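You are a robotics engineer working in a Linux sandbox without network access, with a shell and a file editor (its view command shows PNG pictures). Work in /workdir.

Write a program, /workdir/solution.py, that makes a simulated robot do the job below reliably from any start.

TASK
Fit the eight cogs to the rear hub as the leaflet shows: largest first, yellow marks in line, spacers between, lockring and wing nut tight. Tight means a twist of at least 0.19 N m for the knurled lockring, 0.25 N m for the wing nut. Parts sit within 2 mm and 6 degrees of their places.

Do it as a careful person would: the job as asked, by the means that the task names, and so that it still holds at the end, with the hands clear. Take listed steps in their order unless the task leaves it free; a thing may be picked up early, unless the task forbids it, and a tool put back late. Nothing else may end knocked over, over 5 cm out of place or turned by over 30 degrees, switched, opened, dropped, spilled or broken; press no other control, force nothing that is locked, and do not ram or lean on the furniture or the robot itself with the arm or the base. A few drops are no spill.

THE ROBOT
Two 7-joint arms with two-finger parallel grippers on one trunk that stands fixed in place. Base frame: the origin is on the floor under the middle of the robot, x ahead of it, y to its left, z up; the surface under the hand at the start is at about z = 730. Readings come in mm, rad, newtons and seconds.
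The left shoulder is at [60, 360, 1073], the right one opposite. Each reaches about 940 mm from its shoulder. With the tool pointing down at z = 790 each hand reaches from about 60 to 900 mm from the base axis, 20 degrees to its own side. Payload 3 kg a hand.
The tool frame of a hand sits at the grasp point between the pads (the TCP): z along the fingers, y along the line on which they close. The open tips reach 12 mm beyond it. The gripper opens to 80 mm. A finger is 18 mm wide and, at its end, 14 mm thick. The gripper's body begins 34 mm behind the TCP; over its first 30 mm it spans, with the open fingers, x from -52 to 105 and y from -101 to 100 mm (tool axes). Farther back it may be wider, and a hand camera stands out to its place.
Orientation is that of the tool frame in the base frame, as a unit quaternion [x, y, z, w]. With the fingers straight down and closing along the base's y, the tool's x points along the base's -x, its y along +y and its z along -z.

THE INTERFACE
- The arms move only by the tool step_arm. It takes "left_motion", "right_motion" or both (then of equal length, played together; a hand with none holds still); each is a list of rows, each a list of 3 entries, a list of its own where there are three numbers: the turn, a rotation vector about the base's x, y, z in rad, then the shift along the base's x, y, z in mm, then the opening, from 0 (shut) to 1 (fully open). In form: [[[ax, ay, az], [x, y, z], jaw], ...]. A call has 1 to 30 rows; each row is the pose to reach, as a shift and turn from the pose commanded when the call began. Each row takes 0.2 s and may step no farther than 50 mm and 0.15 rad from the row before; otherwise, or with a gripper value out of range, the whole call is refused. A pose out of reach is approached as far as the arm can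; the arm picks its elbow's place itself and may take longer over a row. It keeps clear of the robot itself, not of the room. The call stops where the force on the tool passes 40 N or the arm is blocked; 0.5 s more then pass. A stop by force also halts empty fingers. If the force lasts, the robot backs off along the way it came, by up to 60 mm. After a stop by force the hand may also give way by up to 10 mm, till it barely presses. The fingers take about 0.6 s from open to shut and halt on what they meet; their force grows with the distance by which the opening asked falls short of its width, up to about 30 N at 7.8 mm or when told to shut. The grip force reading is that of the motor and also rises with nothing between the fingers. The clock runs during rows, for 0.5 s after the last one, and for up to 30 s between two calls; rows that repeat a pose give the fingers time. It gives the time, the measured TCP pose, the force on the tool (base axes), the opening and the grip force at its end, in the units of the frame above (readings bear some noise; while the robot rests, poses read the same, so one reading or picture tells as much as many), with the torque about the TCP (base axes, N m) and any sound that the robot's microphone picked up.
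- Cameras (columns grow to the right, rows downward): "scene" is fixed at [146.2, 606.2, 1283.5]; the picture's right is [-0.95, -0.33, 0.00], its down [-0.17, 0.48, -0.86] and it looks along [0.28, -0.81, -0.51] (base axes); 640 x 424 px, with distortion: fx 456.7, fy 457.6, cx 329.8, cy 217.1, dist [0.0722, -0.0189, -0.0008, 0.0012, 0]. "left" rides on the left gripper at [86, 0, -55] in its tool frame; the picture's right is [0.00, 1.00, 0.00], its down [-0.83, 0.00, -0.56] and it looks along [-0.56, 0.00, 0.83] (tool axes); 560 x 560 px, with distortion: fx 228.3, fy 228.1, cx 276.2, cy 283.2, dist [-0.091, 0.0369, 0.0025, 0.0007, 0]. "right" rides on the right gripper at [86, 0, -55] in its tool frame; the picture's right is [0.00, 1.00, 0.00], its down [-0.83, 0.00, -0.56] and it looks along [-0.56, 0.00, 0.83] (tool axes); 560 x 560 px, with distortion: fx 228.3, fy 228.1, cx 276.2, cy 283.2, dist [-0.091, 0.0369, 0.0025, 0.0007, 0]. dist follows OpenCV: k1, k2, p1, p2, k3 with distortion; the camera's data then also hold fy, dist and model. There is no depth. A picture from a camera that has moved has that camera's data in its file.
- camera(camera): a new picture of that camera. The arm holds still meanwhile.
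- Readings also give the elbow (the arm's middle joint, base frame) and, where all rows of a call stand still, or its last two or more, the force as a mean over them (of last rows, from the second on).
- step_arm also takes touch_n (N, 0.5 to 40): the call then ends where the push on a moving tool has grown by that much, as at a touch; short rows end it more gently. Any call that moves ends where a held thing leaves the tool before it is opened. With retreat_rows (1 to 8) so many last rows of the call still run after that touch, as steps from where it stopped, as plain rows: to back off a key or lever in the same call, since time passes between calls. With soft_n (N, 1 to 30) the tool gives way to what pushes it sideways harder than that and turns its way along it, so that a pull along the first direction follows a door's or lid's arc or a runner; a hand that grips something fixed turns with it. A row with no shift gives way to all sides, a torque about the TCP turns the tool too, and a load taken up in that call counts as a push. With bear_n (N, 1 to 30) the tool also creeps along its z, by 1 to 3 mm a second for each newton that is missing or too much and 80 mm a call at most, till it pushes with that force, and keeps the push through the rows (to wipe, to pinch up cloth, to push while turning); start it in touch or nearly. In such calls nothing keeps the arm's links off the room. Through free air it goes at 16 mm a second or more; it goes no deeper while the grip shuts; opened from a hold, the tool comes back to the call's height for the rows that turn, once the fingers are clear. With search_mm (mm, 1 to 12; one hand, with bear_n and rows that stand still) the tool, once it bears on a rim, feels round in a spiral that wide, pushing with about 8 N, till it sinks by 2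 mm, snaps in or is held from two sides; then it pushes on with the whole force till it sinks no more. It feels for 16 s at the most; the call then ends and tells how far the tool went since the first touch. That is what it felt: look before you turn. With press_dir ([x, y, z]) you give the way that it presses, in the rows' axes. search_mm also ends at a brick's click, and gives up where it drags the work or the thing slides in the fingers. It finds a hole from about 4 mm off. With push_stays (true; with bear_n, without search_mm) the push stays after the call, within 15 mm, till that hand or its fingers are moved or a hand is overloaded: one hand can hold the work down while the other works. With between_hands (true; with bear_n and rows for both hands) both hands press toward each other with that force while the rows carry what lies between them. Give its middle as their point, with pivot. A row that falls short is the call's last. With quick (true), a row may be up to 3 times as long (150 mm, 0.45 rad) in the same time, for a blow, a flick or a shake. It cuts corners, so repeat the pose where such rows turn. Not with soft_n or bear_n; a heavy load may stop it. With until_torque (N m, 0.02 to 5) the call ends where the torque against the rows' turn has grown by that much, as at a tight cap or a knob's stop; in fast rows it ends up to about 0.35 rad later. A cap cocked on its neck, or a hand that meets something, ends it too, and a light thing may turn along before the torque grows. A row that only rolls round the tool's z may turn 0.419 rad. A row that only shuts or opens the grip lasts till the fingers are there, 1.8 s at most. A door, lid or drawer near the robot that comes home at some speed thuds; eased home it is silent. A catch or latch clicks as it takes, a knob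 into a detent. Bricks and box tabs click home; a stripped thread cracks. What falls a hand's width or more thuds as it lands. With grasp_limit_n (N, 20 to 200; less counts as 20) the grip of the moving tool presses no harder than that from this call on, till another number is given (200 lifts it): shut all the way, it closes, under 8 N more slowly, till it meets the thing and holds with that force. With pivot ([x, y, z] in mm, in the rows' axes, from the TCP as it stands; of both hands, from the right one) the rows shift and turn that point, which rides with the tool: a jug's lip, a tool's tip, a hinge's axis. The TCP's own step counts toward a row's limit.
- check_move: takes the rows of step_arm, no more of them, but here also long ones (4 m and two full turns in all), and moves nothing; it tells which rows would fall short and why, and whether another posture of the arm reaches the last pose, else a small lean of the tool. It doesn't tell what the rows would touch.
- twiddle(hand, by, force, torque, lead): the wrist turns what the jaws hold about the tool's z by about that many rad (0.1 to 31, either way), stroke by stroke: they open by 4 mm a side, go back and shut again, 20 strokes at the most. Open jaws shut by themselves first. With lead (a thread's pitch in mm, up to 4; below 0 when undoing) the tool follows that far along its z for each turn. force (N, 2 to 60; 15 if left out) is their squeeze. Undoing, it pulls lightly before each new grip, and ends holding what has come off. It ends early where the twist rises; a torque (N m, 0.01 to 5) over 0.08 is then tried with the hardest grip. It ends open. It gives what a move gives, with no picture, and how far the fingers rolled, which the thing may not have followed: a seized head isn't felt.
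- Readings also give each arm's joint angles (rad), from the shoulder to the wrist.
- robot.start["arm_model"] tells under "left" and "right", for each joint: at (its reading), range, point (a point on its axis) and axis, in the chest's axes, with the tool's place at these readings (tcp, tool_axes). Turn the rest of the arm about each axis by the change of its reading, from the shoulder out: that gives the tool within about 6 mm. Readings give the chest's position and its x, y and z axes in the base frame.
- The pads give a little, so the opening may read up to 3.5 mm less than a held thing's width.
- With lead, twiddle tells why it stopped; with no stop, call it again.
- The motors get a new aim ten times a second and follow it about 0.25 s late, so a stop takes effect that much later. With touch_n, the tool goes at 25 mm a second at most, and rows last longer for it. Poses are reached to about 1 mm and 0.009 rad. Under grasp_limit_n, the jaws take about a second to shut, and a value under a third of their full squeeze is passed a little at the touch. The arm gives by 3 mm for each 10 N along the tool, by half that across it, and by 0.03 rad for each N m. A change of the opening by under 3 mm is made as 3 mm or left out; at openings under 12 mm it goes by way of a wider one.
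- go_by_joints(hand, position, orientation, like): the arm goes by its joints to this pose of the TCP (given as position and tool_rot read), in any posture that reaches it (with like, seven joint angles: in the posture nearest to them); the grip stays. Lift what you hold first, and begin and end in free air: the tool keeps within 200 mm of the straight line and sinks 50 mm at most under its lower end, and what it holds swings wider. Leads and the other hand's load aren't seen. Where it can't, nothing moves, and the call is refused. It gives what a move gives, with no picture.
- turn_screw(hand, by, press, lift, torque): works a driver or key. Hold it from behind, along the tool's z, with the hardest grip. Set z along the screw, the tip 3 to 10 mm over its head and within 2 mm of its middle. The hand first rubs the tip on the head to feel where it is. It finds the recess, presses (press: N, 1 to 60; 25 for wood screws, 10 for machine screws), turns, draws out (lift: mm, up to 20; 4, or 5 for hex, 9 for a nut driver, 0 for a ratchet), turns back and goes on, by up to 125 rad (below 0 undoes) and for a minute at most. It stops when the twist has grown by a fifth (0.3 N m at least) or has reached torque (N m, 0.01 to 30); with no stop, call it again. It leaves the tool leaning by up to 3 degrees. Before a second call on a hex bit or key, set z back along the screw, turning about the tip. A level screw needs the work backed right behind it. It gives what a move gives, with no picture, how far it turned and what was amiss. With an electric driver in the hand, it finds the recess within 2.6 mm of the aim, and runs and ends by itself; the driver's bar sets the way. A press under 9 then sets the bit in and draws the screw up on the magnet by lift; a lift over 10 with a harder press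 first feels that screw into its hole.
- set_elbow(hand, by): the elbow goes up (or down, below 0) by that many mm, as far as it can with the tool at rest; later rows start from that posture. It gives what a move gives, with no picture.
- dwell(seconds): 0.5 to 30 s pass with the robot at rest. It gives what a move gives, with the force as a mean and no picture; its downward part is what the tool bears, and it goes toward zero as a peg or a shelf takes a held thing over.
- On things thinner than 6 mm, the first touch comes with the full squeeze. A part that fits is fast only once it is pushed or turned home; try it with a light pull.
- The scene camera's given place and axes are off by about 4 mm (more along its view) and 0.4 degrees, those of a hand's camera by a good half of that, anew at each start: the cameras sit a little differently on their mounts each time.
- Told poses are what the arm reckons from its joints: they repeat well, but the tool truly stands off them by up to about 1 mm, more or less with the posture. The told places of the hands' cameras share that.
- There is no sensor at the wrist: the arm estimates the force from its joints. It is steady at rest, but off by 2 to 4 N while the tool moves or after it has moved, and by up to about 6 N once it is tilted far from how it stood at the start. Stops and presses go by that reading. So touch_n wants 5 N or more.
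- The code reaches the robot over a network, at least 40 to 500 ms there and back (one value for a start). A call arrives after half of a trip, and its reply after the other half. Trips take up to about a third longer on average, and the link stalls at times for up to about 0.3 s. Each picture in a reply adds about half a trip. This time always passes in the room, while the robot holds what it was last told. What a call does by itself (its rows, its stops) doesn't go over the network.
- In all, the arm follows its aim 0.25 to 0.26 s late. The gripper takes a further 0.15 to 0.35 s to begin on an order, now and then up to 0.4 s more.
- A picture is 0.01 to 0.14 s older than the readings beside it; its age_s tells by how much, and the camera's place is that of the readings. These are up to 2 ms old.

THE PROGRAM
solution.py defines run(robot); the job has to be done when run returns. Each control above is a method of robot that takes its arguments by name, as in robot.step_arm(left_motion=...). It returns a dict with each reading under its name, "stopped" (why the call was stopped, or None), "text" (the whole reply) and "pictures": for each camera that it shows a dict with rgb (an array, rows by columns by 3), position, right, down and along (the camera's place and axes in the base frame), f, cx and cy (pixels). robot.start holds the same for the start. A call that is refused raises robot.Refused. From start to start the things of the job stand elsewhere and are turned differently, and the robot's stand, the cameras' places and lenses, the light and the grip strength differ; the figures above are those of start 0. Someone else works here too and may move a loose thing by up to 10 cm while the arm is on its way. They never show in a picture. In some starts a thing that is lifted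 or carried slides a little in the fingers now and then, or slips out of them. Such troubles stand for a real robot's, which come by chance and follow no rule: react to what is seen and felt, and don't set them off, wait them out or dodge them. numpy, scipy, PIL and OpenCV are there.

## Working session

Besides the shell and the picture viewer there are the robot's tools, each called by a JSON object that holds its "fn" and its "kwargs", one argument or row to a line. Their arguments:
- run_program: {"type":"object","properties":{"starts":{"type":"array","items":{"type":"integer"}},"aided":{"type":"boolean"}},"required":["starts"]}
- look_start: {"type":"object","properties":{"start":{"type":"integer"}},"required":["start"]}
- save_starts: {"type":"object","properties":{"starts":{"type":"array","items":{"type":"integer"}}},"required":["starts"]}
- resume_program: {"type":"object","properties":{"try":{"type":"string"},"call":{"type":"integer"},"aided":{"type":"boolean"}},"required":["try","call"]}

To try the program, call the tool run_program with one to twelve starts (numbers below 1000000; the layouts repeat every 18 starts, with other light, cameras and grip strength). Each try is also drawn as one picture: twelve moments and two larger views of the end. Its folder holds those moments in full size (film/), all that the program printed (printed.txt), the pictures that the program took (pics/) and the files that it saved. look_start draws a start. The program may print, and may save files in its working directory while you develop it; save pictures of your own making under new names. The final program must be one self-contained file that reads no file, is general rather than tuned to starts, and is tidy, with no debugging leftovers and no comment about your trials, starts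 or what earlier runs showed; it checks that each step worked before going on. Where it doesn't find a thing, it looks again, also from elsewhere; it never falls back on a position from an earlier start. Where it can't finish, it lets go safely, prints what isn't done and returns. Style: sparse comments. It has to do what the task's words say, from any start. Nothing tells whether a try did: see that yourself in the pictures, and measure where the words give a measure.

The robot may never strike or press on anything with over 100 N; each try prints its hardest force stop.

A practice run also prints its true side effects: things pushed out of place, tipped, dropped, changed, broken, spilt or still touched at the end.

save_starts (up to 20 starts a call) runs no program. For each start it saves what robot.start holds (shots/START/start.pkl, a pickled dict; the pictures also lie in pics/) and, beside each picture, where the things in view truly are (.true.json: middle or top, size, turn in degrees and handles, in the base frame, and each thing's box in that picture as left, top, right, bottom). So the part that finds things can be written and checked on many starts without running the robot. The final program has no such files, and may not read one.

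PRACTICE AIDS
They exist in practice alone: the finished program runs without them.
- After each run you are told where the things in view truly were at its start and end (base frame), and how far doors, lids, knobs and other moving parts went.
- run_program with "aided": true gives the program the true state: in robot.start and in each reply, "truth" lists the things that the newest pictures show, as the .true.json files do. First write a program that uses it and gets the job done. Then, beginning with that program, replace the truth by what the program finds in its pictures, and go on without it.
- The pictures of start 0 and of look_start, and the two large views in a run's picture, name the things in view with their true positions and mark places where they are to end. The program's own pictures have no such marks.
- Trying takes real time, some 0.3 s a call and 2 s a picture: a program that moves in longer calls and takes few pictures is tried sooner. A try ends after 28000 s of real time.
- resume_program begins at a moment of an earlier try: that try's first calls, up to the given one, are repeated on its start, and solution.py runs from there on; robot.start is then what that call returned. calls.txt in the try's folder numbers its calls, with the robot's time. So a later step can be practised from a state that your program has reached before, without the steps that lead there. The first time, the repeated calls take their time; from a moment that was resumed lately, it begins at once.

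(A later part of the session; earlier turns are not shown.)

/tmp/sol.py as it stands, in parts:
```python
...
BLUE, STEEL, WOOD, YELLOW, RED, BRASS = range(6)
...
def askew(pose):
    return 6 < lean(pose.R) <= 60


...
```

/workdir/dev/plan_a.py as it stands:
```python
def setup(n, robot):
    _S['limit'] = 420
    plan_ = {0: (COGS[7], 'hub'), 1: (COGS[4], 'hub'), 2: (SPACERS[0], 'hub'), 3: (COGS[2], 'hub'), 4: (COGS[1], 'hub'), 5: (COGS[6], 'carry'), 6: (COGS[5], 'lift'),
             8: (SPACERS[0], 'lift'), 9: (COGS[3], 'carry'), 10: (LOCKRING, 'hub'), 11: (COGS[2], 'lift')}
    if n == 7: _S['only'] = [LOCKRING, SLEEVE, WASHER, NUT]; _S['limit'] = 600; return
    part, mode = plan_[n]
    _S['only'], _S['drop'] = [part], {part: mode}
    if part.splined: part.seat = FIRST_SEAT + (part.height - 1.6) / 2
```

{"fn": "run_program", "kwargs": {
  "starts": [0,1,2,3,4,5,6,7,8,9,10,11],
  "aided": true
}}

```text
start 0: the program ran to its end; ended at 20 s after 14 calls; force stops 0; side effects: none; picture: runs/032_start0/film.png
truly, at the start (base frame, mm): twenty-one tooth cog middle [445.0, 50.0, 762.0], turned -80.0 degrees; cog spacer middle [550.0, -290.0, 756.0], turned -90.0 degrees; nineteen tooth cog middle [340.0, 145.0, 762.0], turned -115.0 degrees; cog spacer middle [550.0, -370.0, 756.0], turned -90.0 degrees; seventeen tooth cog middle [560.0, 50.0, 762.0], turned -60.0 degrees; cog spacer middle [550.0, -450.0, 756.0], turned -90.0 degrees; sixteen tooth cog middle [560.0, 155.0, 762.0], turned -105.0 degrees; cog spacer middle [475.0, -330.0, 756.0], turned -90.0 degrees; fifteen tooth cog middle [332.0, 35.0, 762.0], turned -90.0 degrees; cog spacer middle [475.0, -410.0, 756.0], turned -90.0 degrees; fourteen tooth cog middle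 [445.0, 160.0, 762.0], turned -70.0 degrees; cog spacer middle [475.0, -490.0, 756.0], turned -90.0 degrees; thirteen tooth cog middle [560.0, -45.0, 762.0], turned -125.0 degrees; cog spacer middle [400.0, -290.0, 756.0], turned -90.0 degrees; twelve tooth cog middle [445.0, -53.0, 762.0], turned -75.0 degrees; axle sleeve middle [309.0, -126.0, 748.0], turned 16.0 degrees
truly, at the end (base frame, mm): twenty-one tooth cog middle [445.0, 50.0, 762.0], turned -80.0 degrees; cog spacer middle [550.0, -290.0, 756.0], turned -90.0 degrees; nineteen tooth cog middle [340.0, 145.0, 762.0], turned -115.0 degrees; cog spacer middle [550.0, -370.0, 756.0], turned -90.0 degrees; seventeen tooth cog middle [560.0, 50.0, 762.0], turned -60.0 degrees; cog spacer middle [550.0, -450.0, 756.0], turned -90.0 degrees; sixteen tooth cog middle [560.0, 155.0, 762.0], turned -105.0 degrees; cog spacer middle [475.0, -330.0, 756.0], turned -90.0 degrees; fifteen tooth cog middle [332.0, 35.0, 762.0], turned -90.0 degrees; cog spacer middle [475.0, -410.0, 756.0], turned -90.0 degrees; fourteen tooth cog middle [445.0, 160.0, 762.0], turned -70.0 degrees; cog spacer middle [475.0, -490.0, 756.0], turned -90.0 degrees; thirteen tooth cog middle [560.0, -45.0, 762.0], turned -125.0 degrees; cog spacer middle [400.0, -290.0, 756.0], turned -90.0 degrees; twelve tooth cog middle [445.0, -53.0, 762.0], turned -75.0 degrees; axle sleeve middle [309.0, -126.0, 748.0], turned 16.0 degrees
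CRASH

start 1: the program ran to its end; ended at 23 s after 15 calls; force stops 0; side effects: none; picture: runs/032_start1/film.png
truly, at the start (base frame, mm): twenty-one tooth cog middle [445.0, 150.0, 762.0], turned -80.0 degrees; cog spacer middle [550.0, -190.0, 756.0], turned -90.0 degrees; nineteen tooth cog middle [340.0, 245.0, 762.0], turned -115.0 degrees; cog spacer middle [550.0, -270.0, 756.0], turned -90.0 degrees; seventeen tooth cog middle [560.0, 150.0, 762.0], turned -60.0 degrees; cog spacer middle [550.0, -350.0, 756.0], turned -90.0 degrees; sixteen tooth cog middle [560.0, 255.0, 762.0], turned -105.0 degrees; cog spacer middle [475.0, -230.0, 756.0], turned -90.0 degrees; fifteen tooth cog middle [332.0, 135.0, 762.0], turned -90.0 degrees; cog spacer middle [475.0, -310.0, 756.0], turned -90.0 degrees; fourteen tooth cog middle [445.0, 260.0, 762.0], turned -70.0 degrees; cog spacer middle [475.0, -390.0, 756.0], turned -90.0 degrees; thirteen tooth cog middle [560.0, 55.0, 762.0], turned -125.0 degrees; cog spacer middle [400.0, -190.0, 756.0], turned -90.0 degrees; twelve tooth cog middle [445.0, 47.0, 762.0], turned -75.0 degrees; axle sleeve middle [371.0, 99.0, 748.0], turned 41.0 degrees
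truly, at the end (base frame, mm): twenty-one tooth cog middle [445.0, 150.0, 762.0], turned -80.0 degrees; cog spacer middle [550.0, -190.0, 756.0], turned -90.0 degrees; nineteen tooth cog middle [340.0, 245.0, 762.0], turned -115.0 degrees; cog spacer middle [550.0, -270.0, 756.0], turned -90.0 degrees; seventeen tooth cog middle [560.0, 150.0, 762.0], turned -60.0 degrees; cog spacer middle [550.0, -350.0, 756.0], turned -90.0 degrees; sixteen tooth cog middle [560.0, 255.0, 762.0], turned -105.0 degrees; cog spacer middle [475.0, -230.0, 756.0], turned -90.0 degrees; fifteen tooth cog middle [332.0, 135.0, 762.0], turned -90.0 degrees; cog spacer middle [475.0, -310.0, 756.0], turned -90.0 degrees; fourteen tooth cog middle [445.0, 260.0, 762.0], turned -70.0 degrees; cog spacer middle [475.0, -390.0, 756.0], turned -90.0 degrees; thirteen tooth cog middle [560.0, 55.0, 762.0], turned -125.0 degrees; cog spacer middle [400.0, -190.0, 756.0], turned -90.0 degrees; twelve tooth cog middle [445.0, 47.0, 762.0], turned -75.0 degrees; axle sleeve middle [371.0, 99.0, 748.0], turned 41.0 degrees
CRASH

start 2: the program ran to its end; ended at 22 s after 15 calls; force stops 0; side effects: none; picture: runs/032_start2/film.png
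truly, at the start (base frame, mm): twenty-one tooth cog middle [445.0, 150.0, 762.0], turned -80.0 degrees; cog spacer middle [550.0, -190.0, 756.0], turned -90.0 degrees; nineteen tooth cog middle [340.0, 245.0, 762.0], turned -115.0 degrees; cog spacer middle [550.0, -270.0, 756.0], turned -90.0 degrees; seventeen tooth cog middle [560.0, 150.0, 762.0], turned -60.0 degrees; cog spacer middle [550.0, -350.0, 756.0], turned -90.0 degrees; sixteen tooth cog middle [560.0, 255.0, 762.0], turned -105.0 degrees; cog spacer middle [475.0, -230.0, 756.0], turned -90.0 degrees; fifteen tooth cog middle [332.0, 135.0, 762.0], turned -90.0 degrees; cog spacer middle [475.0, -310.0, 756.0], turned -90.0 degrees; fourteen tooth cog middle [445.0, 260.0, 762.0], turned -70.0 degrees; cog spacer middle [475.0, -390.0, 756.0], turned -90.0 degrees; thirteen tooth cog middle [560.0, 55.0, 762.0], turned -125.0 degrees; cog spacer middle [400.0, -190.0, 756.0], turned -90.0 degrees; twelve tooth cog middle [445.0, 47.0, 762.0], turned -75.0 degrees; axle sleeve middle [420.0, 200.0, 748.0], turned -85.0 degrees
truly, at the end (base frame, mm): twenty-one tooth cog middle [445.0, 150.0, 762.0], turned -80.0 degrees; cog spacer middle [550.0, -190.0, 756.0], turned -90.0 degrees; nineteen tooth cog middle [340.0, 245.0, 762.0], turned -115.0 degrees; cog spacer middle [550.0, -270.0, 756.0], turned -90.0 degrees; seventeen tooth cog middle [560.0, 150.0, 762.0], turned -60.0 degrees; cog spacer middle [550.0, -350.0, 756.0], turned -90.0 degrees; sixteen tooth cog middle [560.0, 255.0, 762.0], turned -105.0 degrees; cog spacer middle [475.0, -230.0, 756.0], turned -90.0 degrees; fifteen tooth cog middle [332.0, 135.0, 762.0], turned -90.0 degrees; cog spacer middle [475.0, -310.0,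 756.0], turned -90.0 degrees; fourteen tooth cog middle [445.0, 260.0, 762.0], turned -70.0 degrees; cog spacer middle [475.0, -390.0, 756.0], turned -90.0 degrees; thirteen tooth cog middle [560.0, 55.0, 762.0], turned -125.0 degrees; cog spacer middle [400.0, -190.0, 756.0], turned -90.0 degrees; twelve tooth cog middle [445.0, 47.0, 762.0], turned -75.0 degrees; axle sleeve middle [420.0, 200.0, 748.0], turned -85.0 degrees
CRASH

start 3: the program ran to its end; ended at 25 s after 15 calls; force stops 0; side effects: none; picture: runs/032_start3/film.png
truly, at the start (base frame, mm): twenty-one tooth cog middle [495.0, 200.0, 762.0], turned -80.0 degrees; cog spacer middle [600.0, -140.0, 756.0], turned -90.0 degrees; nineteen tooth cog middle [390.0, 295.0, 762.0], turned -115.0 degrees; cog spacer middle [600.0, -220.0, 756.0], turned -90.0 degrees; seventeen tooth cog middle [610.0, 200.0, 762.0], turned -60.0 degrees; cog spacer middle [600.0, -300.0, 756.0], turned -90.0 degrees; sixteen tooth cog middle [610.0, 305.0, 762.0], turned -105.0 degrees; cog spacer middle [525.0, -180.0, 756.0], turned -90.0 degrees; fifteen tooth cog middle [382.0, 185.0, 762.0], turned -90.0 degrees; cog spacer middle [525.0, -260.0, 756.0], turned -90.0 degrees; fourteen tooth cog middle [495.0, 310.0, 762.0], turned -70.0 degrees; cog spacer middle [525.0, -340.0, 756.0], turned -90.0 degrees; thirteen tooth cog middle [610.0, 105.0, 762.0], turned -125.0 degrees; cog spacer middle [450.0, -140.0, 756.0], turned -90.0 degrees; twelve tooth cog middle [495.0, 97.0, 762.0], turned -75.0 degrees; axle sleeve middle [653.0, -27.0, 748.0], turned 110.0 degrees
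truly, at the end (base frame, mm): twenty-one tooth cog middle [495.0, 200.0, 762.0], turned -80.0 degrees; cog spacer middle [600.0, -140.0, 756.0], turned -90.0 degrees; nineteen tooth cog middle [390.0, 295.0, 762.0], turned -115.0 degrees; cog spacer middle [600.0, -220.0, 756.0], turned -90.0 degrees; seventeen tooth cog middle [610.0, 200.0, 762.0], turned -60.0 degrees; cog spacer middle [600.0, -300.0, 756.0], turned -90.0 degrees; sixteen tooth cog middle [610.0, 305.0, 762.0], turned -105.0 degrees; cog spacer middle [525.0, -180.0, 756.0], turned -90.0 degrees; fifteen tooth cog middle [382.0, 185.0, 762.0], turned -90.0 degrees; cog spacer middle [525.0, -260.0, 756.0], turned -90.0 degrees; fourteen tooth cog middle [495.0, 310.0, 762.0], turned -70.0 degrees; cog spacer middle [525.0, -340.0, 756.0], turned -90.0 degrees; thirteen tooth cog middle [610.0, 105.0, 762.0], turned -125.0 degrees; cog spacer middle [450.0, -140.0, 756.0], turned -90.0 degrees; twelve tooth cog middle [495.0, 97.0, 762.0], turned -75.0 degrees; axle sleeve middle [653.0, -27.0, 748.0], turned 110.0 degrees
CRASH

start 4: the program ran to its end; ended at 83 s after 63 calls; force stops 0; side effects: none; picture: runs/032_start4/film.png
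truly, at the start (base frame, mm): twenty-one tooth cog middle [445.0, 150.0, 762.0], turned -80.0 degrees; cog spacer middle [550.0, -190.0, 756.0], turned -90.0 degrees; nineteen tooth cog middle [340.0, 245.0, 762.0], turned -115.0 degrees; cog spacer middle [550.0, -270.0, 756.0], turned -90.0 degrees; seventeen tooth cog middle [560.0, 150.0, 762.0], turned -60.0 degrees; cog spacer middle [550.0, -350.0, 756.0], turned -90.0 degrees; sixteen tooth cog middle [560.0, 255.0, 762.0], turned -105.0 degrees; cog spacer middle [475.0, -230.0, 756.0], turned -90.0 degrees; fifteen tooth cog middle [332.0, 135.0, 762.0], turned -90.0 degrees; cog spacer middle [475.0, -310.0, 756.0], turned -90.0 degrees; fourteen tooth cog middle [445.0, 260.0, 762.0], turned -70.0 degrees; cog spacer middle [475.0, -390.0, 756.0], turned -90.0 degrees; thirteen tooth cog middle [560.0, 55.0, 762.0], turned -125.0 degrees; cog spacer middle [400.0, -190.0, 756.0], turned -90.0 degrees; twelve tooth cog middle [445.0, 47.0, 762.0], turned -75.0 degrees; axle sleeve middle [265.0, -247.0, 739.0], turned 88.0 degrees
truly, at the end (base frame, mm): twenty-one tooth cog middle [445.0, 150.0, 762.0], turned -80.0 degrees; cog spacer middle [550.0, -190.0, 756.0], turned -90.0 degrees; nineteen tooth cog middle [340.0, 245.0, 762.0], turned -115.0 degrees; cog spacer middle [550.0, -270.0, 756.0], turned -90.0 degrees; seventeen tooth cog middle [560.0, 150.0, 762.0], turned -60.0 degrees; cog spacer middle [550.0, -350.0, 756.0], turned -90.0 degrees; sixteen tooth cog middle [560.0, 255.0, 762.0], turned -105.0 degrees; cog spacer middle [475.0, -230.0, 756.0], turned -90.0 degrees; fifteen tooth cog middle [332.0, 135.0, 762.0], turned -90.0 degrees; cog spacer middle [475.0, -310.0,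 756.0], turned -90.0 degrees; fourteen tooth cog middle [445.0, 260.0, 762.0], turned -70.0 degrees; cog spacer middle [475.0, -390.0, 756.0], turned -90.0 degrees; cog spacer middle [400.0, -190.0, 756.0], turned -90.0 degrees; twelve tooth cog middle [445.0, 47.0, 762.0], turned -75.0 degrees; axle sleeve middle [265.0, -247.0, 739.0], turned 88.0 degrees; axle washer middle [340.0, -125.0, 752.0], turned -90.0 degrees
CRASH

start 5: the program ran to its end; ended at 18 s after 14 calls; force stops 0; side effects: none; picture: runs/032_start5/film.png
truly, at the start (base frame, mm): twenty-one tooth cog middle [445.0, 50.0, 762.0], turned -80.0 degrees; cog spacer middle [550.0, -290.0, 756.0], turned -90.0 degrees; nineteen tooth cog middle [340.0, 145.0, 762.0], turned -115.0 degrees; cog spacer middle [550.0, -370.0, 756.0], turned -90.0 degrees; seventeen tooth cog middle [560.0, 50.0, 762.0], turned -60.0 degrees; cog spacer middle [550.0, -450.0, 756.0], turned -90.0 degrees; sixteen tooth cog middle [560.0, 155.0, 762.0], turned -105.0 degrees; cog spacer middle [475.0, -330.0, 756.0], turned -90.0 degrees; fifteen tooth cog middle [332.0, 35.0, 762.0], turned -90.0 degrees; cog spacer middle [475.0, -410.0, 756.0], turned -90.0 degrees; fourteen tooth cog middle [445.0, 160.0, 762.0], turned -70.0 degrees; cog spacer middle [475.0, -490.0, 756.0], turned -90.0 degrees; thirteen tooth cog middle [560.0, -45.0, 762.0], turned -125.0 degrees; cog spacer middle [400.0, -290.0, 756.0], turned -90.0 degrees; twelve tooth cog middle [445.0, -53.0, 762.0], turned -75.0 degrees; axle sleeve middle [578.0, -242.0, 748.0], turned 41.0 degrees
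truly, at the end (base frame, mm): twenty-one tooth cog middle [445.0, 50.0, 762.0], turned -80.0 degrees; cog spacer middle [550.0, -290.0, 756.0], turned -90.0 degrees; nineteen tooth cog middle [340.0, 145.0, 762.0], turned -115.0 degrees; cog spacer middle [550.0, -370.0, 756.0], turned -90.0 degrees; seventeen tooth cog middle [560.0, 50.0, 762.0], turned -60.0 degrees; cog spacer middle [550.0, -450.0, 756.0], turned -90.0 degrees; sixteen tooth cog middle [560.0, 155.0, 762.0], turned -105.0 degrees; cog spacer middle [475.0, -330.0, 756.0], turned -90.0 degrees; fifteen tooth cog middle [332.0, 35.0, 762.0], turned -90.0 degrees; cog spacer middle [475.0, -410.0, 756.0], turned -90.0 degrees; fourteen tooth cog middle [445.0, 160.0, 762.0], turned -70.0 degrees; cog spacer middle [475.0, -490.0, 756.0], turned -90.0 degrees; thirteen tooth cog middle [560.0, -45.0, 762.0], turned -125.0 degrees; cog spacer middle [400.0, -290.0, 756.0], turned -90.0 degrees; twelve tooth cog middle [445.0, -53.0, 762.0], turned -75.0 degrees; axle sleeve middle [578.0, -242.0, 748.0], turned 41.0 degrees
CRASH

start 6: the program ran to its end; ended at 17 s after 14 calls; force stops 0; side effects: none; picture: runs/032_start6/film.png
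truly, at the start (base frame, mm): twenty-one tooth cog middle [545.0, 100.0, 762.0], turned -80.0 degrees; cog spacer middle [650.0, -240.0, 756.0], turned -90.0 degrees; nineteen tooth cog middle [440.0, 195.0, 762.0], turned -115.0 degrees; cog spacer middle [650.0, -320.0, 756.0], turned -90.0 degrees; seventeen tooth cog middle [660.0, 100.0, 762.0], turned -60.0 degrees; cog spacer middle [650.0, -400.0, 756.0], turned -90.0 degrees; sixteen tooth cog middle [660.0, 205.0, 762.0], turned -105.0 degrees; cog spacer middle [575.0, -280.0, 756.0], turned -90.0 degrees; fifteen tooth cog middle [432.0, 85.0, 762.0], turned -90.0 degrees; cog spacer middle [575.0, -360.0, 756.0], turned -90.0 degrees; fourteen tooth cog middle [545.0, 210.0, 762.0], turned -70.0 degrees; cog spacer middle [575.0, -440.0, 756.0], turned -90.0 degrees; thirteen tooth cog middle [660.0, 5.0, 762.0], turned -125.0 degrees; cog spacer middle [500.0, -240.0, 756.0], turned -90.0 degrees; twelve tooth cog middle [545.0, -3.0, 762.0], turned -75.0 degrees; axle sleeve middle [695.0, -82.0, 748.0], turned -22.0 degrees
truly, at the end (base frame, mm): twenty-one tooth cog middle [545.0, 100.0, 762.0], turned -80.0 degrees; cog spacer middle [650.0, -240.0, 756.0], turned -90.0 degrees; nineteen tooth cog middle [440.0, 195.0, 762.0], turned -115.0 degrees; cog spacer middle [650.0, -320.0, 756.0], turned -90.0 degrees; seventeen tooth cog middle [660.0, 100.0, 762.0], turned -60.0 degrees; cog spacer middle [650.0, -400.0, 756.0], turned -90.0 degrees; sixteen tooth cog middle [660.0, 205.0, 762.0], turned -105.0 degrees; cog spacer middle [575.0, -280.0, 756.0], turned -90.0 degrees; fifteen tooth cog middle [432.0, 85.0, 762.0], turned -90.0 degrees; cog spacer middle [575.0, -360.0, 756.0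], turned -90.0 degrees; fourteen tooth cog middle [545.0, 210.0, 762.0], turned -70.0 degrees; cog spacer middle [575.0, -440.0, 756.0], turned -90.0 degrees; thirteen tooth cog middle [660.0, 5.0, 762.0], turned -125.0 degrees; cog spacer middle [500.0, -240.0, 756.0], turned -90.0 degrees; twelve tooth cog middle [545.0, -3.0, 762.0], turned -75.0 degrees; axle sleeve middle [695.0, -82.0, 748.0], turned -22.0 degrees
CRASH

start 7: the program ran to its end; ended at 20 s after 15 calls; force stops 0; side effects: none; picture: runs/032_start7/film.png
truly, at the start (base frame, mm): twenty-one tooth cog middle [545.0, 200.0, 762.0], turned -80.0 degrees; cog spacer middle [650.0, -140.0, 756.0], turned -90.0 degrees; nineteen tooth cog middle [440.0, 295.0, 762.0], turned -115.0 degrees; cog spacer middle [650.0, -220.0, 756.0], turned -90.0 degrees; seventeen tooth cog middle [660.0, 200.0, 762.0], turned -60.0 degrees; cog spacer middle [650.0, -300.0, 756.0], turned -90.0 degrees; sixteen tooth cog middle [660.0, 305.0, 762.0], turned -105.0 degrees; cog spacer middle [575.0, -180.0, 756.0], turned -90.0 degrees; fifteen tooth cog middle [432.0, 185.0, 762.0], turned -90.0 degrees; cog spacer middle [575.0, -260.0, 756.0], turned -90.0 degrees; fourteen tooth cog middle [545.0, 310.0, 762.0], turned -70.0 degrees; cog spacer middle [575.0, -340.0, 756.0], turned -90.0 degrees; thirteen tooth cog middle [660.0, 105.0, 762.0], turned -125.0 degrees; cog spacer middle [500.0, -140.0, 756.0], turned -90.0 degrees; twelve tooth cog middle [545.0, 97.0, 762.0], turned -75.0 degrees; axle sleeve middle [658.0, -40.0, 748.0], turned -79.0 degrees
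truly, at the end (base frame, mm): twenty-one tooth cog middle [545.0, 200.0, 762.0], turned -80.0 degrees; cog spacer middle [650.0, -140.0, 756.0], turned -90.0 degrees; nineteen tooth cog middle [440.0, 295.0, 762.0], turned -115.0 degrees; cog spacer middle [650.0, -220.0, 756.0], turned -90.0 degrees; seventeen tooth cog middle [660.0, 200.0, 762.0], turned -60.0 degrees; cog spacer middle [650.0, -300.0, 756.0], turned -90.0 degrees; sixteen tooth cog middle [660.0, 305.0, 762.0], turned -105.0 degrees; cog spacer middle [575.0, -180.0, 756.0], turned -90.0 degrees; fifteen tooth cog middle [432.0, 185.0, 762.0], turned -90.0 degrees; cog spacer middle [575.0, -260.0, 756.0], turned -90.0 degrees; fourteen tooth cog middle [545.0, 310.0, 762.0], turned -70.0 degrees; cog spacer middle [575.0, -340.0, 756.0], turned -90.0 degrees; thirteen tooth cog middle [660.0, 105.0, 762.0], turned -125.0 degrees; cog spacer middle [500.0, -140.0, 756.0], turned -90.0 degrees; twelve tooth cog middle [545.0, 97.0, 762.0], turned -75.0 degrees; axle sleeve middle [658.0, -40.0, 748.0], turned -79.0 degrees
CRASH

start 8: the program ran to its end; ended at 19 s after 15 calls; force stops 0; side effects: none; picture: runs/032_start8/film.png
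truly, at the start (base frame, mm): twenty-one tooth cog middle [445.0, 150.0, 762.0], turned -80.0 degrees; cog spacer middle [550.0, -190.0, 756.0], turned -90.0 degrees; nineteen tooth cog middle [340.0, 245.0, 762.0], turned -115.0 degrees; cog spacer middle [550.0, -270.0, 756.0], turned -90.0 degrees; seventeen tooth cog middle [560.0, 150.0, 762.0], turned -60.0 degrees; cog spacer middle [550.0, -350.0, 756.0], turned -90.0 degrees; sixteen tooth cog middle [560.0, 255.0, 762.0], turned -105.0 degrees; cog spacer middle [475.0, -230.0, 756.0], turned -90.0 degrees; fifteen tooth cog middle [332.0, 135.0, 762.0], turned -90.0 degrees; cog spacer middle [475.0, -310.0, 756.0], turned -90.0 degrees; fourteen tooth cog middle [445.0, 260.0, 762.0], turned -70.0 degrees; cog spacer middle [475.0, -390.0, 756.0], turned -90.0 degrees; thirteen tooth cog middle [560.0, 55.0, 762.0], turned -125.0 degrees; cog spacer middle [400.0, -190.0, 756.0], turned -90.0 degrees; twelve tooth cog middle [445.0, 47.0, 762.0], turned -75.0 degrees; axle sleeve middle [491.0, 113.0, 748.0], turned -179.0 degrees
truly, at the end (base frame, mm): twenty-one tooth cog middle [445.0, 150.0, 762.0], turned -80.0 degrees; cog spacer middle [550.0, -190.0, 756.0], turned -90.0 degrees; nineteen tooth cog middle [340.0, 245.0, 762.0], turned -115.0 degrees; cog spacer middle [550.0, -270.0, 756.0], turned -90.0 degrees; seventeen tooth cog middle [560.0, 150.0, 762.0], turned -60.0 degrees; cog spacer middle [550.0, -350.0, 756.0], turned -90.0 degrees; sixteen tooth cog middle [560.0, 255.0, 762.0], turned -105.0 degrees; cog spacer middle [475.0, -230.0, 756.0], turned -90.0 degrees; fifteen tooth cog middle [332.0, 135.0, 762.0], turned -90.0 degrees; cog spacer middle [475.0, -310.0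, 756.0], turned -90.0 degrees; fourteen tooth cog middle [445.0, 260.0, 762.0], turned -70.0 degrees; cog spacer middle [475.0, -390.0, 756.0], turned -90.0 degrees; thirteen tooth cog middle [560.0, 55.0, 762.0], turned -125.0 degrees; cog spacer middle [400.0, -190.0, 756.0], turned -90.0 degrees; twelve tooth cog middle [445.0, 47.0, 762.0], turned -75.0 degrees; axle sleeve middle [491.0, 113.0, 748.0], turned -179.0 degrees
CRASH

start 9: the program ran to its end; ended at 23 s after 15 calls; force stops 0; side effects: none; picture: runs/032_start9/film.png
truly, at the start (base frame, mm): twenty-one tooth cog middle [445.0, 150.0, 762.0], turned -80.0 degrees; cog spacer middle [550.0, -190.0, 756.0], turned -90.0 degrees; nineteen tooth cog middle [340.0, 245.0, 762.0], turned -115.0 degrees; cog spacer middle [550.0, -270.0, 756.0], turned -90.0 degrees; seventeen tooth cog middle [560.0, 150.0, 762.0], turned -60.0 degrees; cog spacer middle [550.0, -350.0, 756.0], turned -90.0 degrees; sixteen tooth cog middle [560.0, 255.0, 762.0], turned -105.0 degrees; cog spacer middle [475.0, -230.0, 756.0], turned -90.0 degrees; fifteen tooth cog middle [332.0, 135.0, 762.0], turned -90.0 degrees; cog spacer middle [475.0, -310.0, 756.0], turned -90.0 degrees; fourteen tooth cog middle [445.0, 260.0, 762.0], turned -70.0 degrees; cog spacer middle [475.0, -390.0, 756.0], turned -90.0 degrees; thirteen tooth cog middle [560.0, 55.0, 762.0], turned -125.0 degrees; cog spacer middle [400.0, -190.0, 756.0], turned -90.0 degrees; twelve tooth cog middle [445.0, 47.0, 762.0], turned -75.0 degrees; axle sleeve middle [318.0, -201.0, 748.0], turned 1.0 degrees
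truly, at the end (base frame, mm): twenty-one tooth cog middle [445.0, 150.0, 762.0], turned -80.0 degrees; cog spacer middle [550.0, -190.0, 756.0], turned -90.0 degrees; nineteen tooth cog middle [340.0, 245.0, 762.0], turned -115.0 degrees; cog spacer middle [550.0, -270.0, 756.0], turned -90.0 degrees; seventeen tooth cog middle [560.0, 150.0, 762.0], turned -60.0 degrees; cog spacer middle [550.0, -350.0, 756.0], turned -90.0 degrees; sixteen tooth cog middle [560.0, 255.0, 762.0], turned -105.0 degrees; cog spacer middle [475.0, -230.0, 756.0], turned -90.0 degrees; fifteen tooth cog middle [332.0, 135.0, 762.0], turned -90.0 degrees; cog spacer middle [475.0, -310.0, 756.0], turned -90.0 degrees; fourteen tooth cog middle [445.0, 260.0, 762.0], turned -70.0 degrees; cog spacer middle [475.0, -390.0, 756.0], turned -90.0 degrees; thirteen tooth cog middle [560.0, 55.0, 762.0], turned -125.0 degrees; cog spacer middle [400.0, -190.0, 756.0], turned -90.0 degrees; twelve tooth cog middle [445.0, 47.0, 762.0], turned -75.0 degrees; axle sleeve middle [318.0, -201.0, 748.0], turned 1.0 degrees
CRASH

start 10: the program ran to its end; ended at 25 s after 15 calls; force stops 0; side effects: none; picture: runs/032_start10/film.png
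truly, at the start (base frame, mm): twenty-one tooth cog middle [445.0, 150.0, 762.0], turned -80.0 degrees; cog spacer middle [550.0, -190.0, 756.0], turned -90.0 degrees; nineteen tooth cog middle [340.0, 245.0, 762.0], turned -115.0 degrees; cog spacer middle [550.0, -270.0, 756.0], turned -90.0 degrees; seventeen tooth cog middle [560.0, 150.0, 762.0], turned -60.0 degrees; cog spacer middle [550.0, -350.0, 756.0], turned -90.0 degrees; sixteen tooth cog middle [560.0, 255.0, 762.0], turned -105.0 degrees; cog spacer middle [475.0, -230.0, 756.0], turned -90.0 degrees; fifteen tooth cog middle [332.0, 135.0, 762.0], turned -90.0 degrees; cog spacer middle [475.0, -310.0, 756.0], turned -90.0 degrees; fourteen tooth cog middle [445.0, 260.0, 762.0], turned -70.0 degrees; cog spacer middle [475.0, -390.0, 756.0], turned -90.0 degrees; thirteen tooth cog middle [560.0, 55.0, 762.0], turned -125.0 degrees; cog spacer middle [400.0, -190.0, 756.0], turned -90.0 degrees; twelve tooth cog middle [445.0, 47.0, 762.0], turned -75.0 degrees; axle sleeve middle [559.0, -31.0, 748.0], turned 22.0 degrees
truly, at the end (base frame, mm): twenty-one tooth cog middle [445.0, 150.0, 762.0], turned -80.0 degrees; cog spacer middle [550.0, -190.0, 756.0], turned -90.0 degrees; nineteen tooth cog middle [340.0, 245.0, 762.0], turned -115.0 degrees; cog spacer middle [550.0, -270.0, 756.0], turned -90.0 degrees; seventeen tooth cog middle [560.0, 150.0, 762.0], turned -60.0 degrees; cog spacer middle [550.0, -350.0, 756.0], turned -90.0 degrees; sixteen tooth cog middle [560.0, 255.0, 762.0], turned -105.0 degrees; cog spacer middle [475.0, -230.0, 756.0], turned -90.0 degrees; fifteen tooth cog middle [332.0, 135.0, 762.0], turned -90.0 degrees; cog spacer middle [475.0, -310.0, 756.0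], turned -90.0 degrees; fourteen tooth cog middle [445.0, 260.0, 762.0], turned -70.0 degrees; cog spacer middle [475.0, -390.0, 756.0], turned -90.0 degrees; thirteen tooth cog middle [560.0, 55.0, 762.0], turned -125.0 degrees; cog spacer middle [400.0, -190.0, 756.0], turned -90.0 degrees; twelve tooth cog middle [445.0, 47.0, 762.0], turned -75.0 degrees; axle sleeve middle [559.0, -31.0, 748.0], turned 22.0 degrees
CRASH

start 11: the program ran to its end; ended at 21 s after 15 calls; force stops 0; side effects: none; picture: runs/032_start11/film.png
truly, at the start (base frame, mm): twenty-one tooth cog middle [445.0, 150.0, 762.0], turned -80.0 degrees; cog spacer middle [550.0, -190.0, 756.0], turned -90.0 degrees; nineteen tooth cog middle [340.0, 245.0, 762.0], turned -115.0 degrees; cog spacer middle [550.0, -270.0, 756.0], turned -90.0 degrees; seventeen tooth cog middle [560.0, 150.0, 762.0], turned -60.0 degrees; cog spacer middle [550.0, -350.0, 756.0], turned -90.0 degrees; sixteen tooth cog middle [560.0, 255.0, 762.0], turned -105.0 degrees; cog spacer middle [475.0, -230.0, 756.0], turned -90.0 degrees; fifteen tooth cog middle [332.0, 135.0, 762.0], turned -90.0 degrees; cog spacer middle [475.0, -310.0, 756.0], turned -90.0 degrees; fourteen tooth cog middle [445.0, 260.0, 762.0], turned -70.0 degrees; cog spacer middle [475.0, -390.0, 756.0], turned -90.0 degrees; thirteen tooth cog middle [560.0, 55.0, 762.0], turned -125.0 degrees; cog spacer middle [400.0, -190.0, 756.0], turned -90.0 degrees; twelve tooth cog middle [445.0, 47.0, 762.0], turned -75.0 degrees; axle sleeve middle [485.0, 240.0, 748.0], turned -100.0 degrees
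truly, at the end (base frame, mm): twenty-one tooth cog middle [445.0, 150.0, 762.0], turned -80.0 degrees; cog spacer middle [550.0, -190.0, 756.0], turned -90.0 degrees; nineteen tooth cog middle [340.0, 245.0, 762.0], turned -115.0 degrees; cog spacer middle [550.0, -270.0, 756.0], turned -90.0 degrees; seventeen tooth cog middle [560.0, 150.0, 762.0], turned -60.0 degrees; cog spacer middle [550.0, -350.0, 756.0], turned -90.0 degrees; sixteen tooth cog middle [560.0, 255.0, 762.0], turned -105.0 degrees; cog spacer middle [475.0, -230.0, 756.0], turned -90.0 degrees; fifteen tooth cog middle [332.0, 135.0, 762.0], turned -90.0 degrees; cog spacer middle [475.0, -310.0, 756.0], turned -90.0 degrees; fourteen tooth cog middle [445.0, 260.0, 762.0], turned -70.0 degrees; cog spacer middle [475.0, -390.0, 756.0], turned -90.0 degrees; thirteen tooth cog middle [560.0, 55.0, 762.0], turned -125.0 degrees; cog spacer middle [400.0, -190.0, 756.0], turned -90.0 degrees; twelve tooth cog middle [445.0, 47.0, 762.0], turned -75.0 degrees; axle sleeve middle [485.0, 240.0, 748.0], turned -100.0 degrees
CRASH
```

```bash
cd /workdir; tail -22 runs/032_start0/log.txt | cut -c1-200; tail -12 runs/032_start4/log.txt | cut -c1-200; python3 -m pyflakes solution.py 2>&1 | head
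```

```text
  File "solution.py", line 1396, in mount
    grip = self.approach(part, tried)
  File "solution.py", line 1598, in g
    try: r = f(self, *a, **k)
             ~^^^^^^^^^^^^^^^
  File "solution.py", line 1198, in approach
    grip = self.choose(part, expected, tried)
  File "solution.py", line 1182, in choose
    for cost, grip in sorted(((awkwardness(grip), grip) for arm in arms for grip in grips(arm, part, pose)),
                      ~~~~~~^^^^^^^^^^^^^^^^^^^^^^^^^^^^^^^^^^^^^^^^^^^^^^^^^^^^^^^^^^^^^^^^^^^^^^^^^^^^^^^^
                             key=lambda item: item[0]):
                             ^^^^^^^^^^^^^^^^^^^^^^^^^
  File "solution.py", line 1182, in <genexpr>
    for cost, grip in sorted(((awkwardness(grip), grip) for arm in arms for grip in grips(arm, part, pose)),
                                                                                    ~~~~~^^^^^^^^^^^^^^^^^
  File "solution.py", line 1000, in grips
    holds = ((0, 0.0),) if flat else part.holds + ((0, 7.0),) * (askew(pose) and part.holds[0][0] > 0)
                                                  ~~~~~~~~~~~~^~~~~~~~~~~~~~~~~~~~~~~~~~~~~~~~~~~~~~~~
TypeError: can't multiply sequence by non-int of type 'numpy.bool'

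  19.4 #14    real 48
  19.4 #14    end
                             key=lambda item: item[0]):
                             ^^^^^^^^^^^^^^^^^^^^^^^^^
  File "solution.py", line 1182, in <genexpr>
    for cost, grip in sorted(((awkwardness(grip), grip) for arm in arms for grip in grips(arm, part, pose)),
                                                                                    ~~~~~^^^^^^^^^^^^^^^^^
  File "solution.py", line 1000, in grips
    holds = ((0, 0.0),) if flat else part.holds + ((0, 7.0),) * (askew(pose) and part.holds[0][0] > 0)
                                                  ~~~~~~~~~~~~^~~~~~~~~~~~~~~~~~~~~~~~~~~~~~~~~~~~~~~~
TypeError: can't multiply sequence by non-int of type 'numpy.bool'

  82.8 #63    real 126
  82.8 #63    end
python3.13: No module named pyflakes
```

```bash
cd /workdir; python3 - <<'E'
p='src/e_plan.py'; s=open(p).read()
s=s.replace("""    holds = ((0, 0.0),) if flat else part.holds + ((0, 7.0),) * (askew(pose) and part.holds[0][0] > 0)
""","""    holds = ((0, 0.0),) if flat else part.holds
    if askew(pose) and holds[0][0] > 0:
        holds += ((0, 7.0),)
""")
open(p,'w').write(s)
E
grep -E "take_stock|search" runs/032_start4/log.txt | cut -c1-330; dev/mk dev/plan_a.py; rm -rf runs/032_*
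```

```text
  19.5 #15   > take_stock [v,v,v,v] [[200,800],[-620,480]] [21-tooth cog,spacer 1,19-tooth cog,spacer 2,17-tooth cog,spacer 3]
  19.5 #15   < take_stock None cpu 6.1 21g:0.84(445 149 762) sp1:0.73(551 -349 757) 19g:0.76(340 244 762) sp2:0.71(400 -190 756) 17g:0.76(560 150 762) sp3:0.71(475 -309 757) 16g:0.78(560 255 762) sp4:0.70(551 -189 757) 15g:0.72(332 134 762) sp5:0.70(550 -268 757) 14g:0.80(445 260 762) sp6:0.68(475 -391 757) 13g:0.76(560 55 762) 
  19.5 #15   > search [sleeve]
  29.7 #19    > take_stock [v,v] [[372,672],[-274,25]] [sleeve]
  29.7 #19    < take_stock None cpu 0.7 
  35.9 #25    > take_stock [v,v] [[372,672],[-310,-10]] [sleeve]
  35.9 #25    < take_stock None cpu 0.6 
  44.6 #32    > take_stock [v,v] [[372,672],[-120,179]] [sleeve]
  44.6 #32    < take_stock None cpu 1.1 
  57.0 #41    > take_stock [v,v] [[208,508],[-310,-10]] [sleeve]
  57.0 #41    < take_stock None cpu 1.3 
  66.3 #48    > take_stock [v,v] [[208,508],[-120,179]] [sleeve]
  66.3 #48    < take_stock None cpu 1.1 
  74.0 #55    > take_stock [v,v] [[372,672],[-500,-200]] [sleeve]
  74.0 #55    < take_stock None cpu 0.5 
  82.8 #63    > take_stock [v,v] [[208,508],[-500,-200]] [sleeve]
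  82.8 #63    < take_stock None cpu 1.4 sle:0.45(265 -247 739)
  82.8 #63   < search None cpu 7.2
1704 solution.py
```

{"fn": "run_program", "kwargs": {
  "starts": [0],
  "aided": true
}}

```text
start 0: the program ran to its end; ended at 292 s after 159 calls; force stops 0; side effects: none; picture: runs/033_start0/film.png
truly, at the start (base frame, mm): twenty-one tooth cog middle [445.0, 50.0, 762.0], turned -80.0 degrees; cog spacer middle [550.0, -290.0, 756.0], turned -90.0 degrees; nineteen tooth cog middle [340.0, 145.0, 762.0], turned -115.0 degrees; cog spacer middle [550.0, -370.0, 756.0], turned -90.0 degrees; seventeen tooth cog middle [560.0, 50.0, 762.0], turned -60.0 degrees; cog spacer middle [550.0, -450.0, 756.0], turned -90.0 degrees; sixteen tooth cog middle [560.0, 155.0, 762.0], turned -105.0 degrees; cog spacer middle [475.0, -330.0, 756.0], turned -90.0 degrees; fifteen tooth cog middle [332.0, 35.0, 762.0], turned -90.0 degrees; cog spacer middle [475.0, -410.0, 756.0], turned -90.0 degrees; fourteen tooth cog middle [445.0, 160.0, 762.0], turned -70.0 degrees; cog spacer middle [475.0, -490.0, 756.0], turned -90.0 degrees; thirteen tooth cog middle [560.0, -45.0, 762.0], turned -125.0 degrees; cog spacer middle [400.0, -290.0, 756.0], turned -90.0 degrees; twelve tooth cog middle [445.0, -53.0, 762.0], turned -75.0 degrees; axle sleeve middle [309.0, -126.0, 748.0], turned 16.0 degrees
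truly, at the end (base frame, mm): twenty-one tooth cog middle [445.0, 50.0, 762.0], turned -80.0 degrees; cog spacer middle [550.0, -290.0, 756.0], turned -90.0 degrees; nineteen tooth cog middle [340.0, 145.0, 762.0], turned -115.0 degrees; cog spacer middle [550.0, -370.0, 756.0], turned -90.0 degrees; seventeen tooth cog middle [560.0, 50.0, 762.0], turned -60.0 degrees; cog spacer middle [550.0, -450.0, 756.0], turned -90.0 degrees; sixteen tooth cog middle [560.0, 155.0, 762.0], turned -105.0 degrees; cog spacer middle [475.0, -330.0, 756.0], turned -90.0 degrees; fifteen tooth cog middle [332.0, 35.0, 762.0], turned -90.0 degrees; cog spacer middle [475.0, -410.0, 756.0], turned -90.0 degrees; fourteen tooth cog middle [445.0, 160.0, 762.0], turned -70.0 degrees; cog spacer middle [475.0, -490.0, 756.0], turned -90.0 degrees; thirteen tooth cog middle [560.0, -45.0, 762.0], turned -125.0 degrees; cog spacer middle [400.0, -290.0, 756.0], turned -90.0 degrees; twelve tooth cog middle [480.0, -165.0, 835.0], turned -90.0 degrees; axle sleeve middle [309.0, -126.0, 748.0], turned 16.0 degrees
```

```bash
cd /workdir; cat > dev/ev <<'E'
#!/bin/bash
# ev RUN : events only
for d in /workdir/runs/$1*; do echo "--- $(basename $d)"; grep -E "=====|DROPPED|HANG|CHECK|pin |! mount|YELLOW [1-9]|< take_stock|< approach|< deep_enough|Not fitted|All parts|not seen|tight at|Error|time limit|REFUSED|passed its limit|heard" $d/log.txt | grep -v "21g:" | sed -E 's/ +/ /g; s/ cpu [0-9.]+//; s/^ //; s/-tooth cog/T/; s/\. ([lr]) step.*(heard: [a-z ]*|passed its limit).*/\1 \2/' | awk '!/take_stock None ?$/ {print} /take_stock None ?$/ {printf "(none) "}' | cut -c1-${2:-170}; done
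E
chmod +x dev/ev; dev/ev 033
```

```text
--- 033_start0
18.6 #14 ========= 12T real 59
28.7 #17 pin 12T 0.86 P(445.4 -52.6 762.0 y-165.3 l0.0) true [([445.0, -53.0, 762.0], -75.0, 0)]
28.7 #17 < approach Grip(left 445.4 -52.6 770.3 y-25.3 t0.0 ((0, 8.3), 0))
48.5 #28 DROPPED hub 12T hub [ 480. -164.7 870.5] [([475.0, -161.0, 866.0], -101.0, 48)]
48.5 #28 ! mount dropped on purpose
66.8 #40 HANG 0.51 P(474.8 -162.7 864.2 y-170.6 l47.1) side 139 true [([475.0, -161.0, 866.0], -101.0, 48)]
76.4 #45 pin 12T 0.37 P(476.1 -161.7 864.2 y-169.8 l47.1) true [([475.0, -161.0, 866.0], -101.0, 48)]
(none) (none) (none) (none) (none) (none) (none) (none) (none) (none) 201.6 #112 ! mount it was not found
223.3 #124 HANG 0.59 P(475.2 -161.0 866.3 y-168.4 l48.7) side 141 true [([475.0, -161.0, 866.0], -101.0, 48)]
231.2 #127 ! mount the arm was held up
244.8 #135 pin 12T 0.59 P(474.5 -160.3 866.3 y-169.1 l48.7) true [([475.0, -161.0, 866.0], -101.0, 48)]
244.8 #135 < approach Grip(left 469.7 -156.3 871.8 y-29.1 t48.7 ((0, 8.3), 0))
271.4 #147 < deep_enough True P(480.9 -164.9 863.2 y-179.9 l0.2)
280.6 #153 CHECK 12T 0.44 dz 0.9 [([480.0, -165.0, 835.0], -90.0, 0)]
280.6 #153 All parts are fitted.
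```

```bash
cd /workdir; dev/lg 033_start0 122 146 230
```

```text
 221.8 #122 . l 12 480.6 -39.8 949.5 y90.3 t33.9 w 79.9 g 0.0 F [2.4, 0.2, 1.7] Tz 0.22 q7 1.5 
 223.3 #123 . l 4 479.7 -40.0 896.1 y90.0 t34.1 w 79.9 g 0.0 F [0.9, 1.8, 3.2] Tz 0.26 q7 1.3 
 223.3 #124 < spot_hub True P(480.6 -164.7 870.5 y-179.7 l0.0) agree 0.39
 223.3 #124 HANG 0.59 P(475.2 -161.0 866.3 y-168.4 l48.7) side 141 true [([475.0, -161.0, 866.0], -101.0, 48)]
 223.3 #124 < lies_on_top True
 226.9 #125 . l 2 479.4 -39.8 949.8 y90.0 t34.1 w 79.9 g 0.0 F [2.5, 1.6, 2.1] Tz 0.12 q7 1.5 
 228.8 #126 . l 6 480.6 133.1 980.3 y90.0 t34.2 w 79.9 g 0.0 F [2.0, 0.7, 1.7] Tz 0.06 q7 1.2 
 231.2 #127 . r 12 474.9 -225.2 962.5 y-64.9 t22.8 w 65.9 g 0.1 F [1.3, 3.2, 0.9] Tz -0.44 q7 2.1 [right hand out of reach, approached as far as the arm can: row 8 (row 8: joint 3, 7 at its end (1 is at the shoulder); short by 12.
 231.2 #127 ! approach the arm was held up
 231.2 #127 ! mount the arm was held up
 231.2 #127 12-tooth cog: the arm was held up
 232.4 #128 . l 3 480.8 133.0 980.2 y90.0 t34.2 w 79.9 g 0.0 F [2.2, -0.1, 1.4] Tz 0.17 q7 1.2 
 233.3 #129 . l 1 480.8 133.0 980.2 y90.0 t34.2 w 79.9 g 0.0 F [2.2, 0.0, 1.3] Tz 0.17 q7 1.2 
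 234.8 #130 . r 3 475.0 -225.6 962.6 y-64.9 t22.8 w 79.9 g 0.1 F [0.3, 2.6, 0.9] Tz -0.42 q7 2.1 
 235.7 #131 . r 1 475.0 -225.6 962.6 y-64.9 t22.8 w 79.9 g 0.0 F [0.3, 2.7, 0.9] Tz -0.43 q7 2.1 
 237.9 #132 . r 7 480.1 -447.5 979.7 y-64.9 t22.8 w 79.9 g 0.1 F [1.0, 2.7, 1.5] Tz -0.21 q7 1.6 
 242.7 #133 . l 17 471.6 -155.6 950.3 y-28.6 t48.8 w 65.9 g 0.1 F [-1.0, 1.5, 2.1] Tz 0.13 q7 -1.7 
 244.8 #134 . l 3 469.4 -158.0 918.4 y-28.6 t48.7 w 65.9 g 0.1 F [0.5, 0.9, 1.6] Tz 0.07 q7 -1.7 
 244.8 #135 pin 12-tooth cog 0.59 P(474.5 -160.3 866.3 y-169.1 l48.7) true [([475.0, -161.0, 866.0], -101.0, 48)]
 244.8 #135 < approach Grip(left 469.7 -156.3 871.8 y-29.1 t48.7 ((0, 8.3), 0))
 247.9 #136 . l 10 469.7 -156.9 871.2 y-29.1 t48.7 w 65.9 g 0.0 F [-0.6, 0.0, 2.9] Tz 0.35 q7 -1.7 {touch_n: 8} 
 250.4 #137 . l 3 469.7 -156.4 871.1 y-29.1 t48.7 w 51.0 g 17.6 F [-0.7, 0.2, 2.6] Tz 0.35 q7 -1.7 {grasp_limit_n: 20} 
 251.7 #138 . l 3 469.7 -156.4 871.1 y-29.1 t48.7 w 50.8 g 29.6 F [-0.7, 0.0, 2.6] Tz 0.35 q7 -1.7 {grasp_limit_n: 200} 
 256.0 #139 . l 18 469.4 -156.7 956.3 y-29.1 t48.7 w 50.8 g 29.3 F [0.0, 0.3, 2.8] Tz 0.05 q7 -1.6 
 257.4 #140 . r 3 480.4 -487.7 979.9 y-64.9 t22.8 w 79.9 g 0.1 F [-1.1, 0.0, 2.1] Tz -0.21 q7 1.5 
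 260.7 #141 . l 9 542.7 -197.4 933.6 y-27.8 t0.3 w 50.8 g 29.8 F [1.0, -0.9, 2.9] Tz 0.08 q7 -0.0 
 260.7 #142 YELLOW 0 1.83 1.83
 260.7 #142 < in_hand P(543.9 -197.9 924.6 y-179.4 l2.4) q 0.65 true [([543.0, -198.0, 925.0], -89.0, 2)]
 260.7 #142 < spot_hub True P(480.2 -164.3 870.5 y-179.8 l0.0) agree 0.39
 263.3 #143 . l 7 478.3 -163.7 934.7 y-27.8 t2.3 w 50.8 g 29.6 F [1.0, 0.0, 2.6] Tz 0.32 q7 -0.1 
 263.3 #144 YELLOW 0 1.93 1.93
 263.3 #144 < in_hand P(479.7 -164.6 925.8 y-179.4 l0.4) q 0.58 true [([479.0, -164.0, 925.0], -89.0, 0)]
 263.3 #144 < spot_hub True P(480.1 -164.3 871.0 y-179.8 l0.0) agree 0.44
 266.6 #145 . l 11 479.2 -163.6 882.2 y-28.4 t2.1 w 50.8 g 29.8 F [0.1, -0.8, 1.8] Tz 0.0 q7 -0.1 {touch_n: 8} 
 267.7 #146 . l 2 478.7 -162.9 883.4 y-28.4 t2.1 w 50.8 g 28.7 F [-0.4, 0.0, 1.0] Tz 0.1 q7 -0.1 
```

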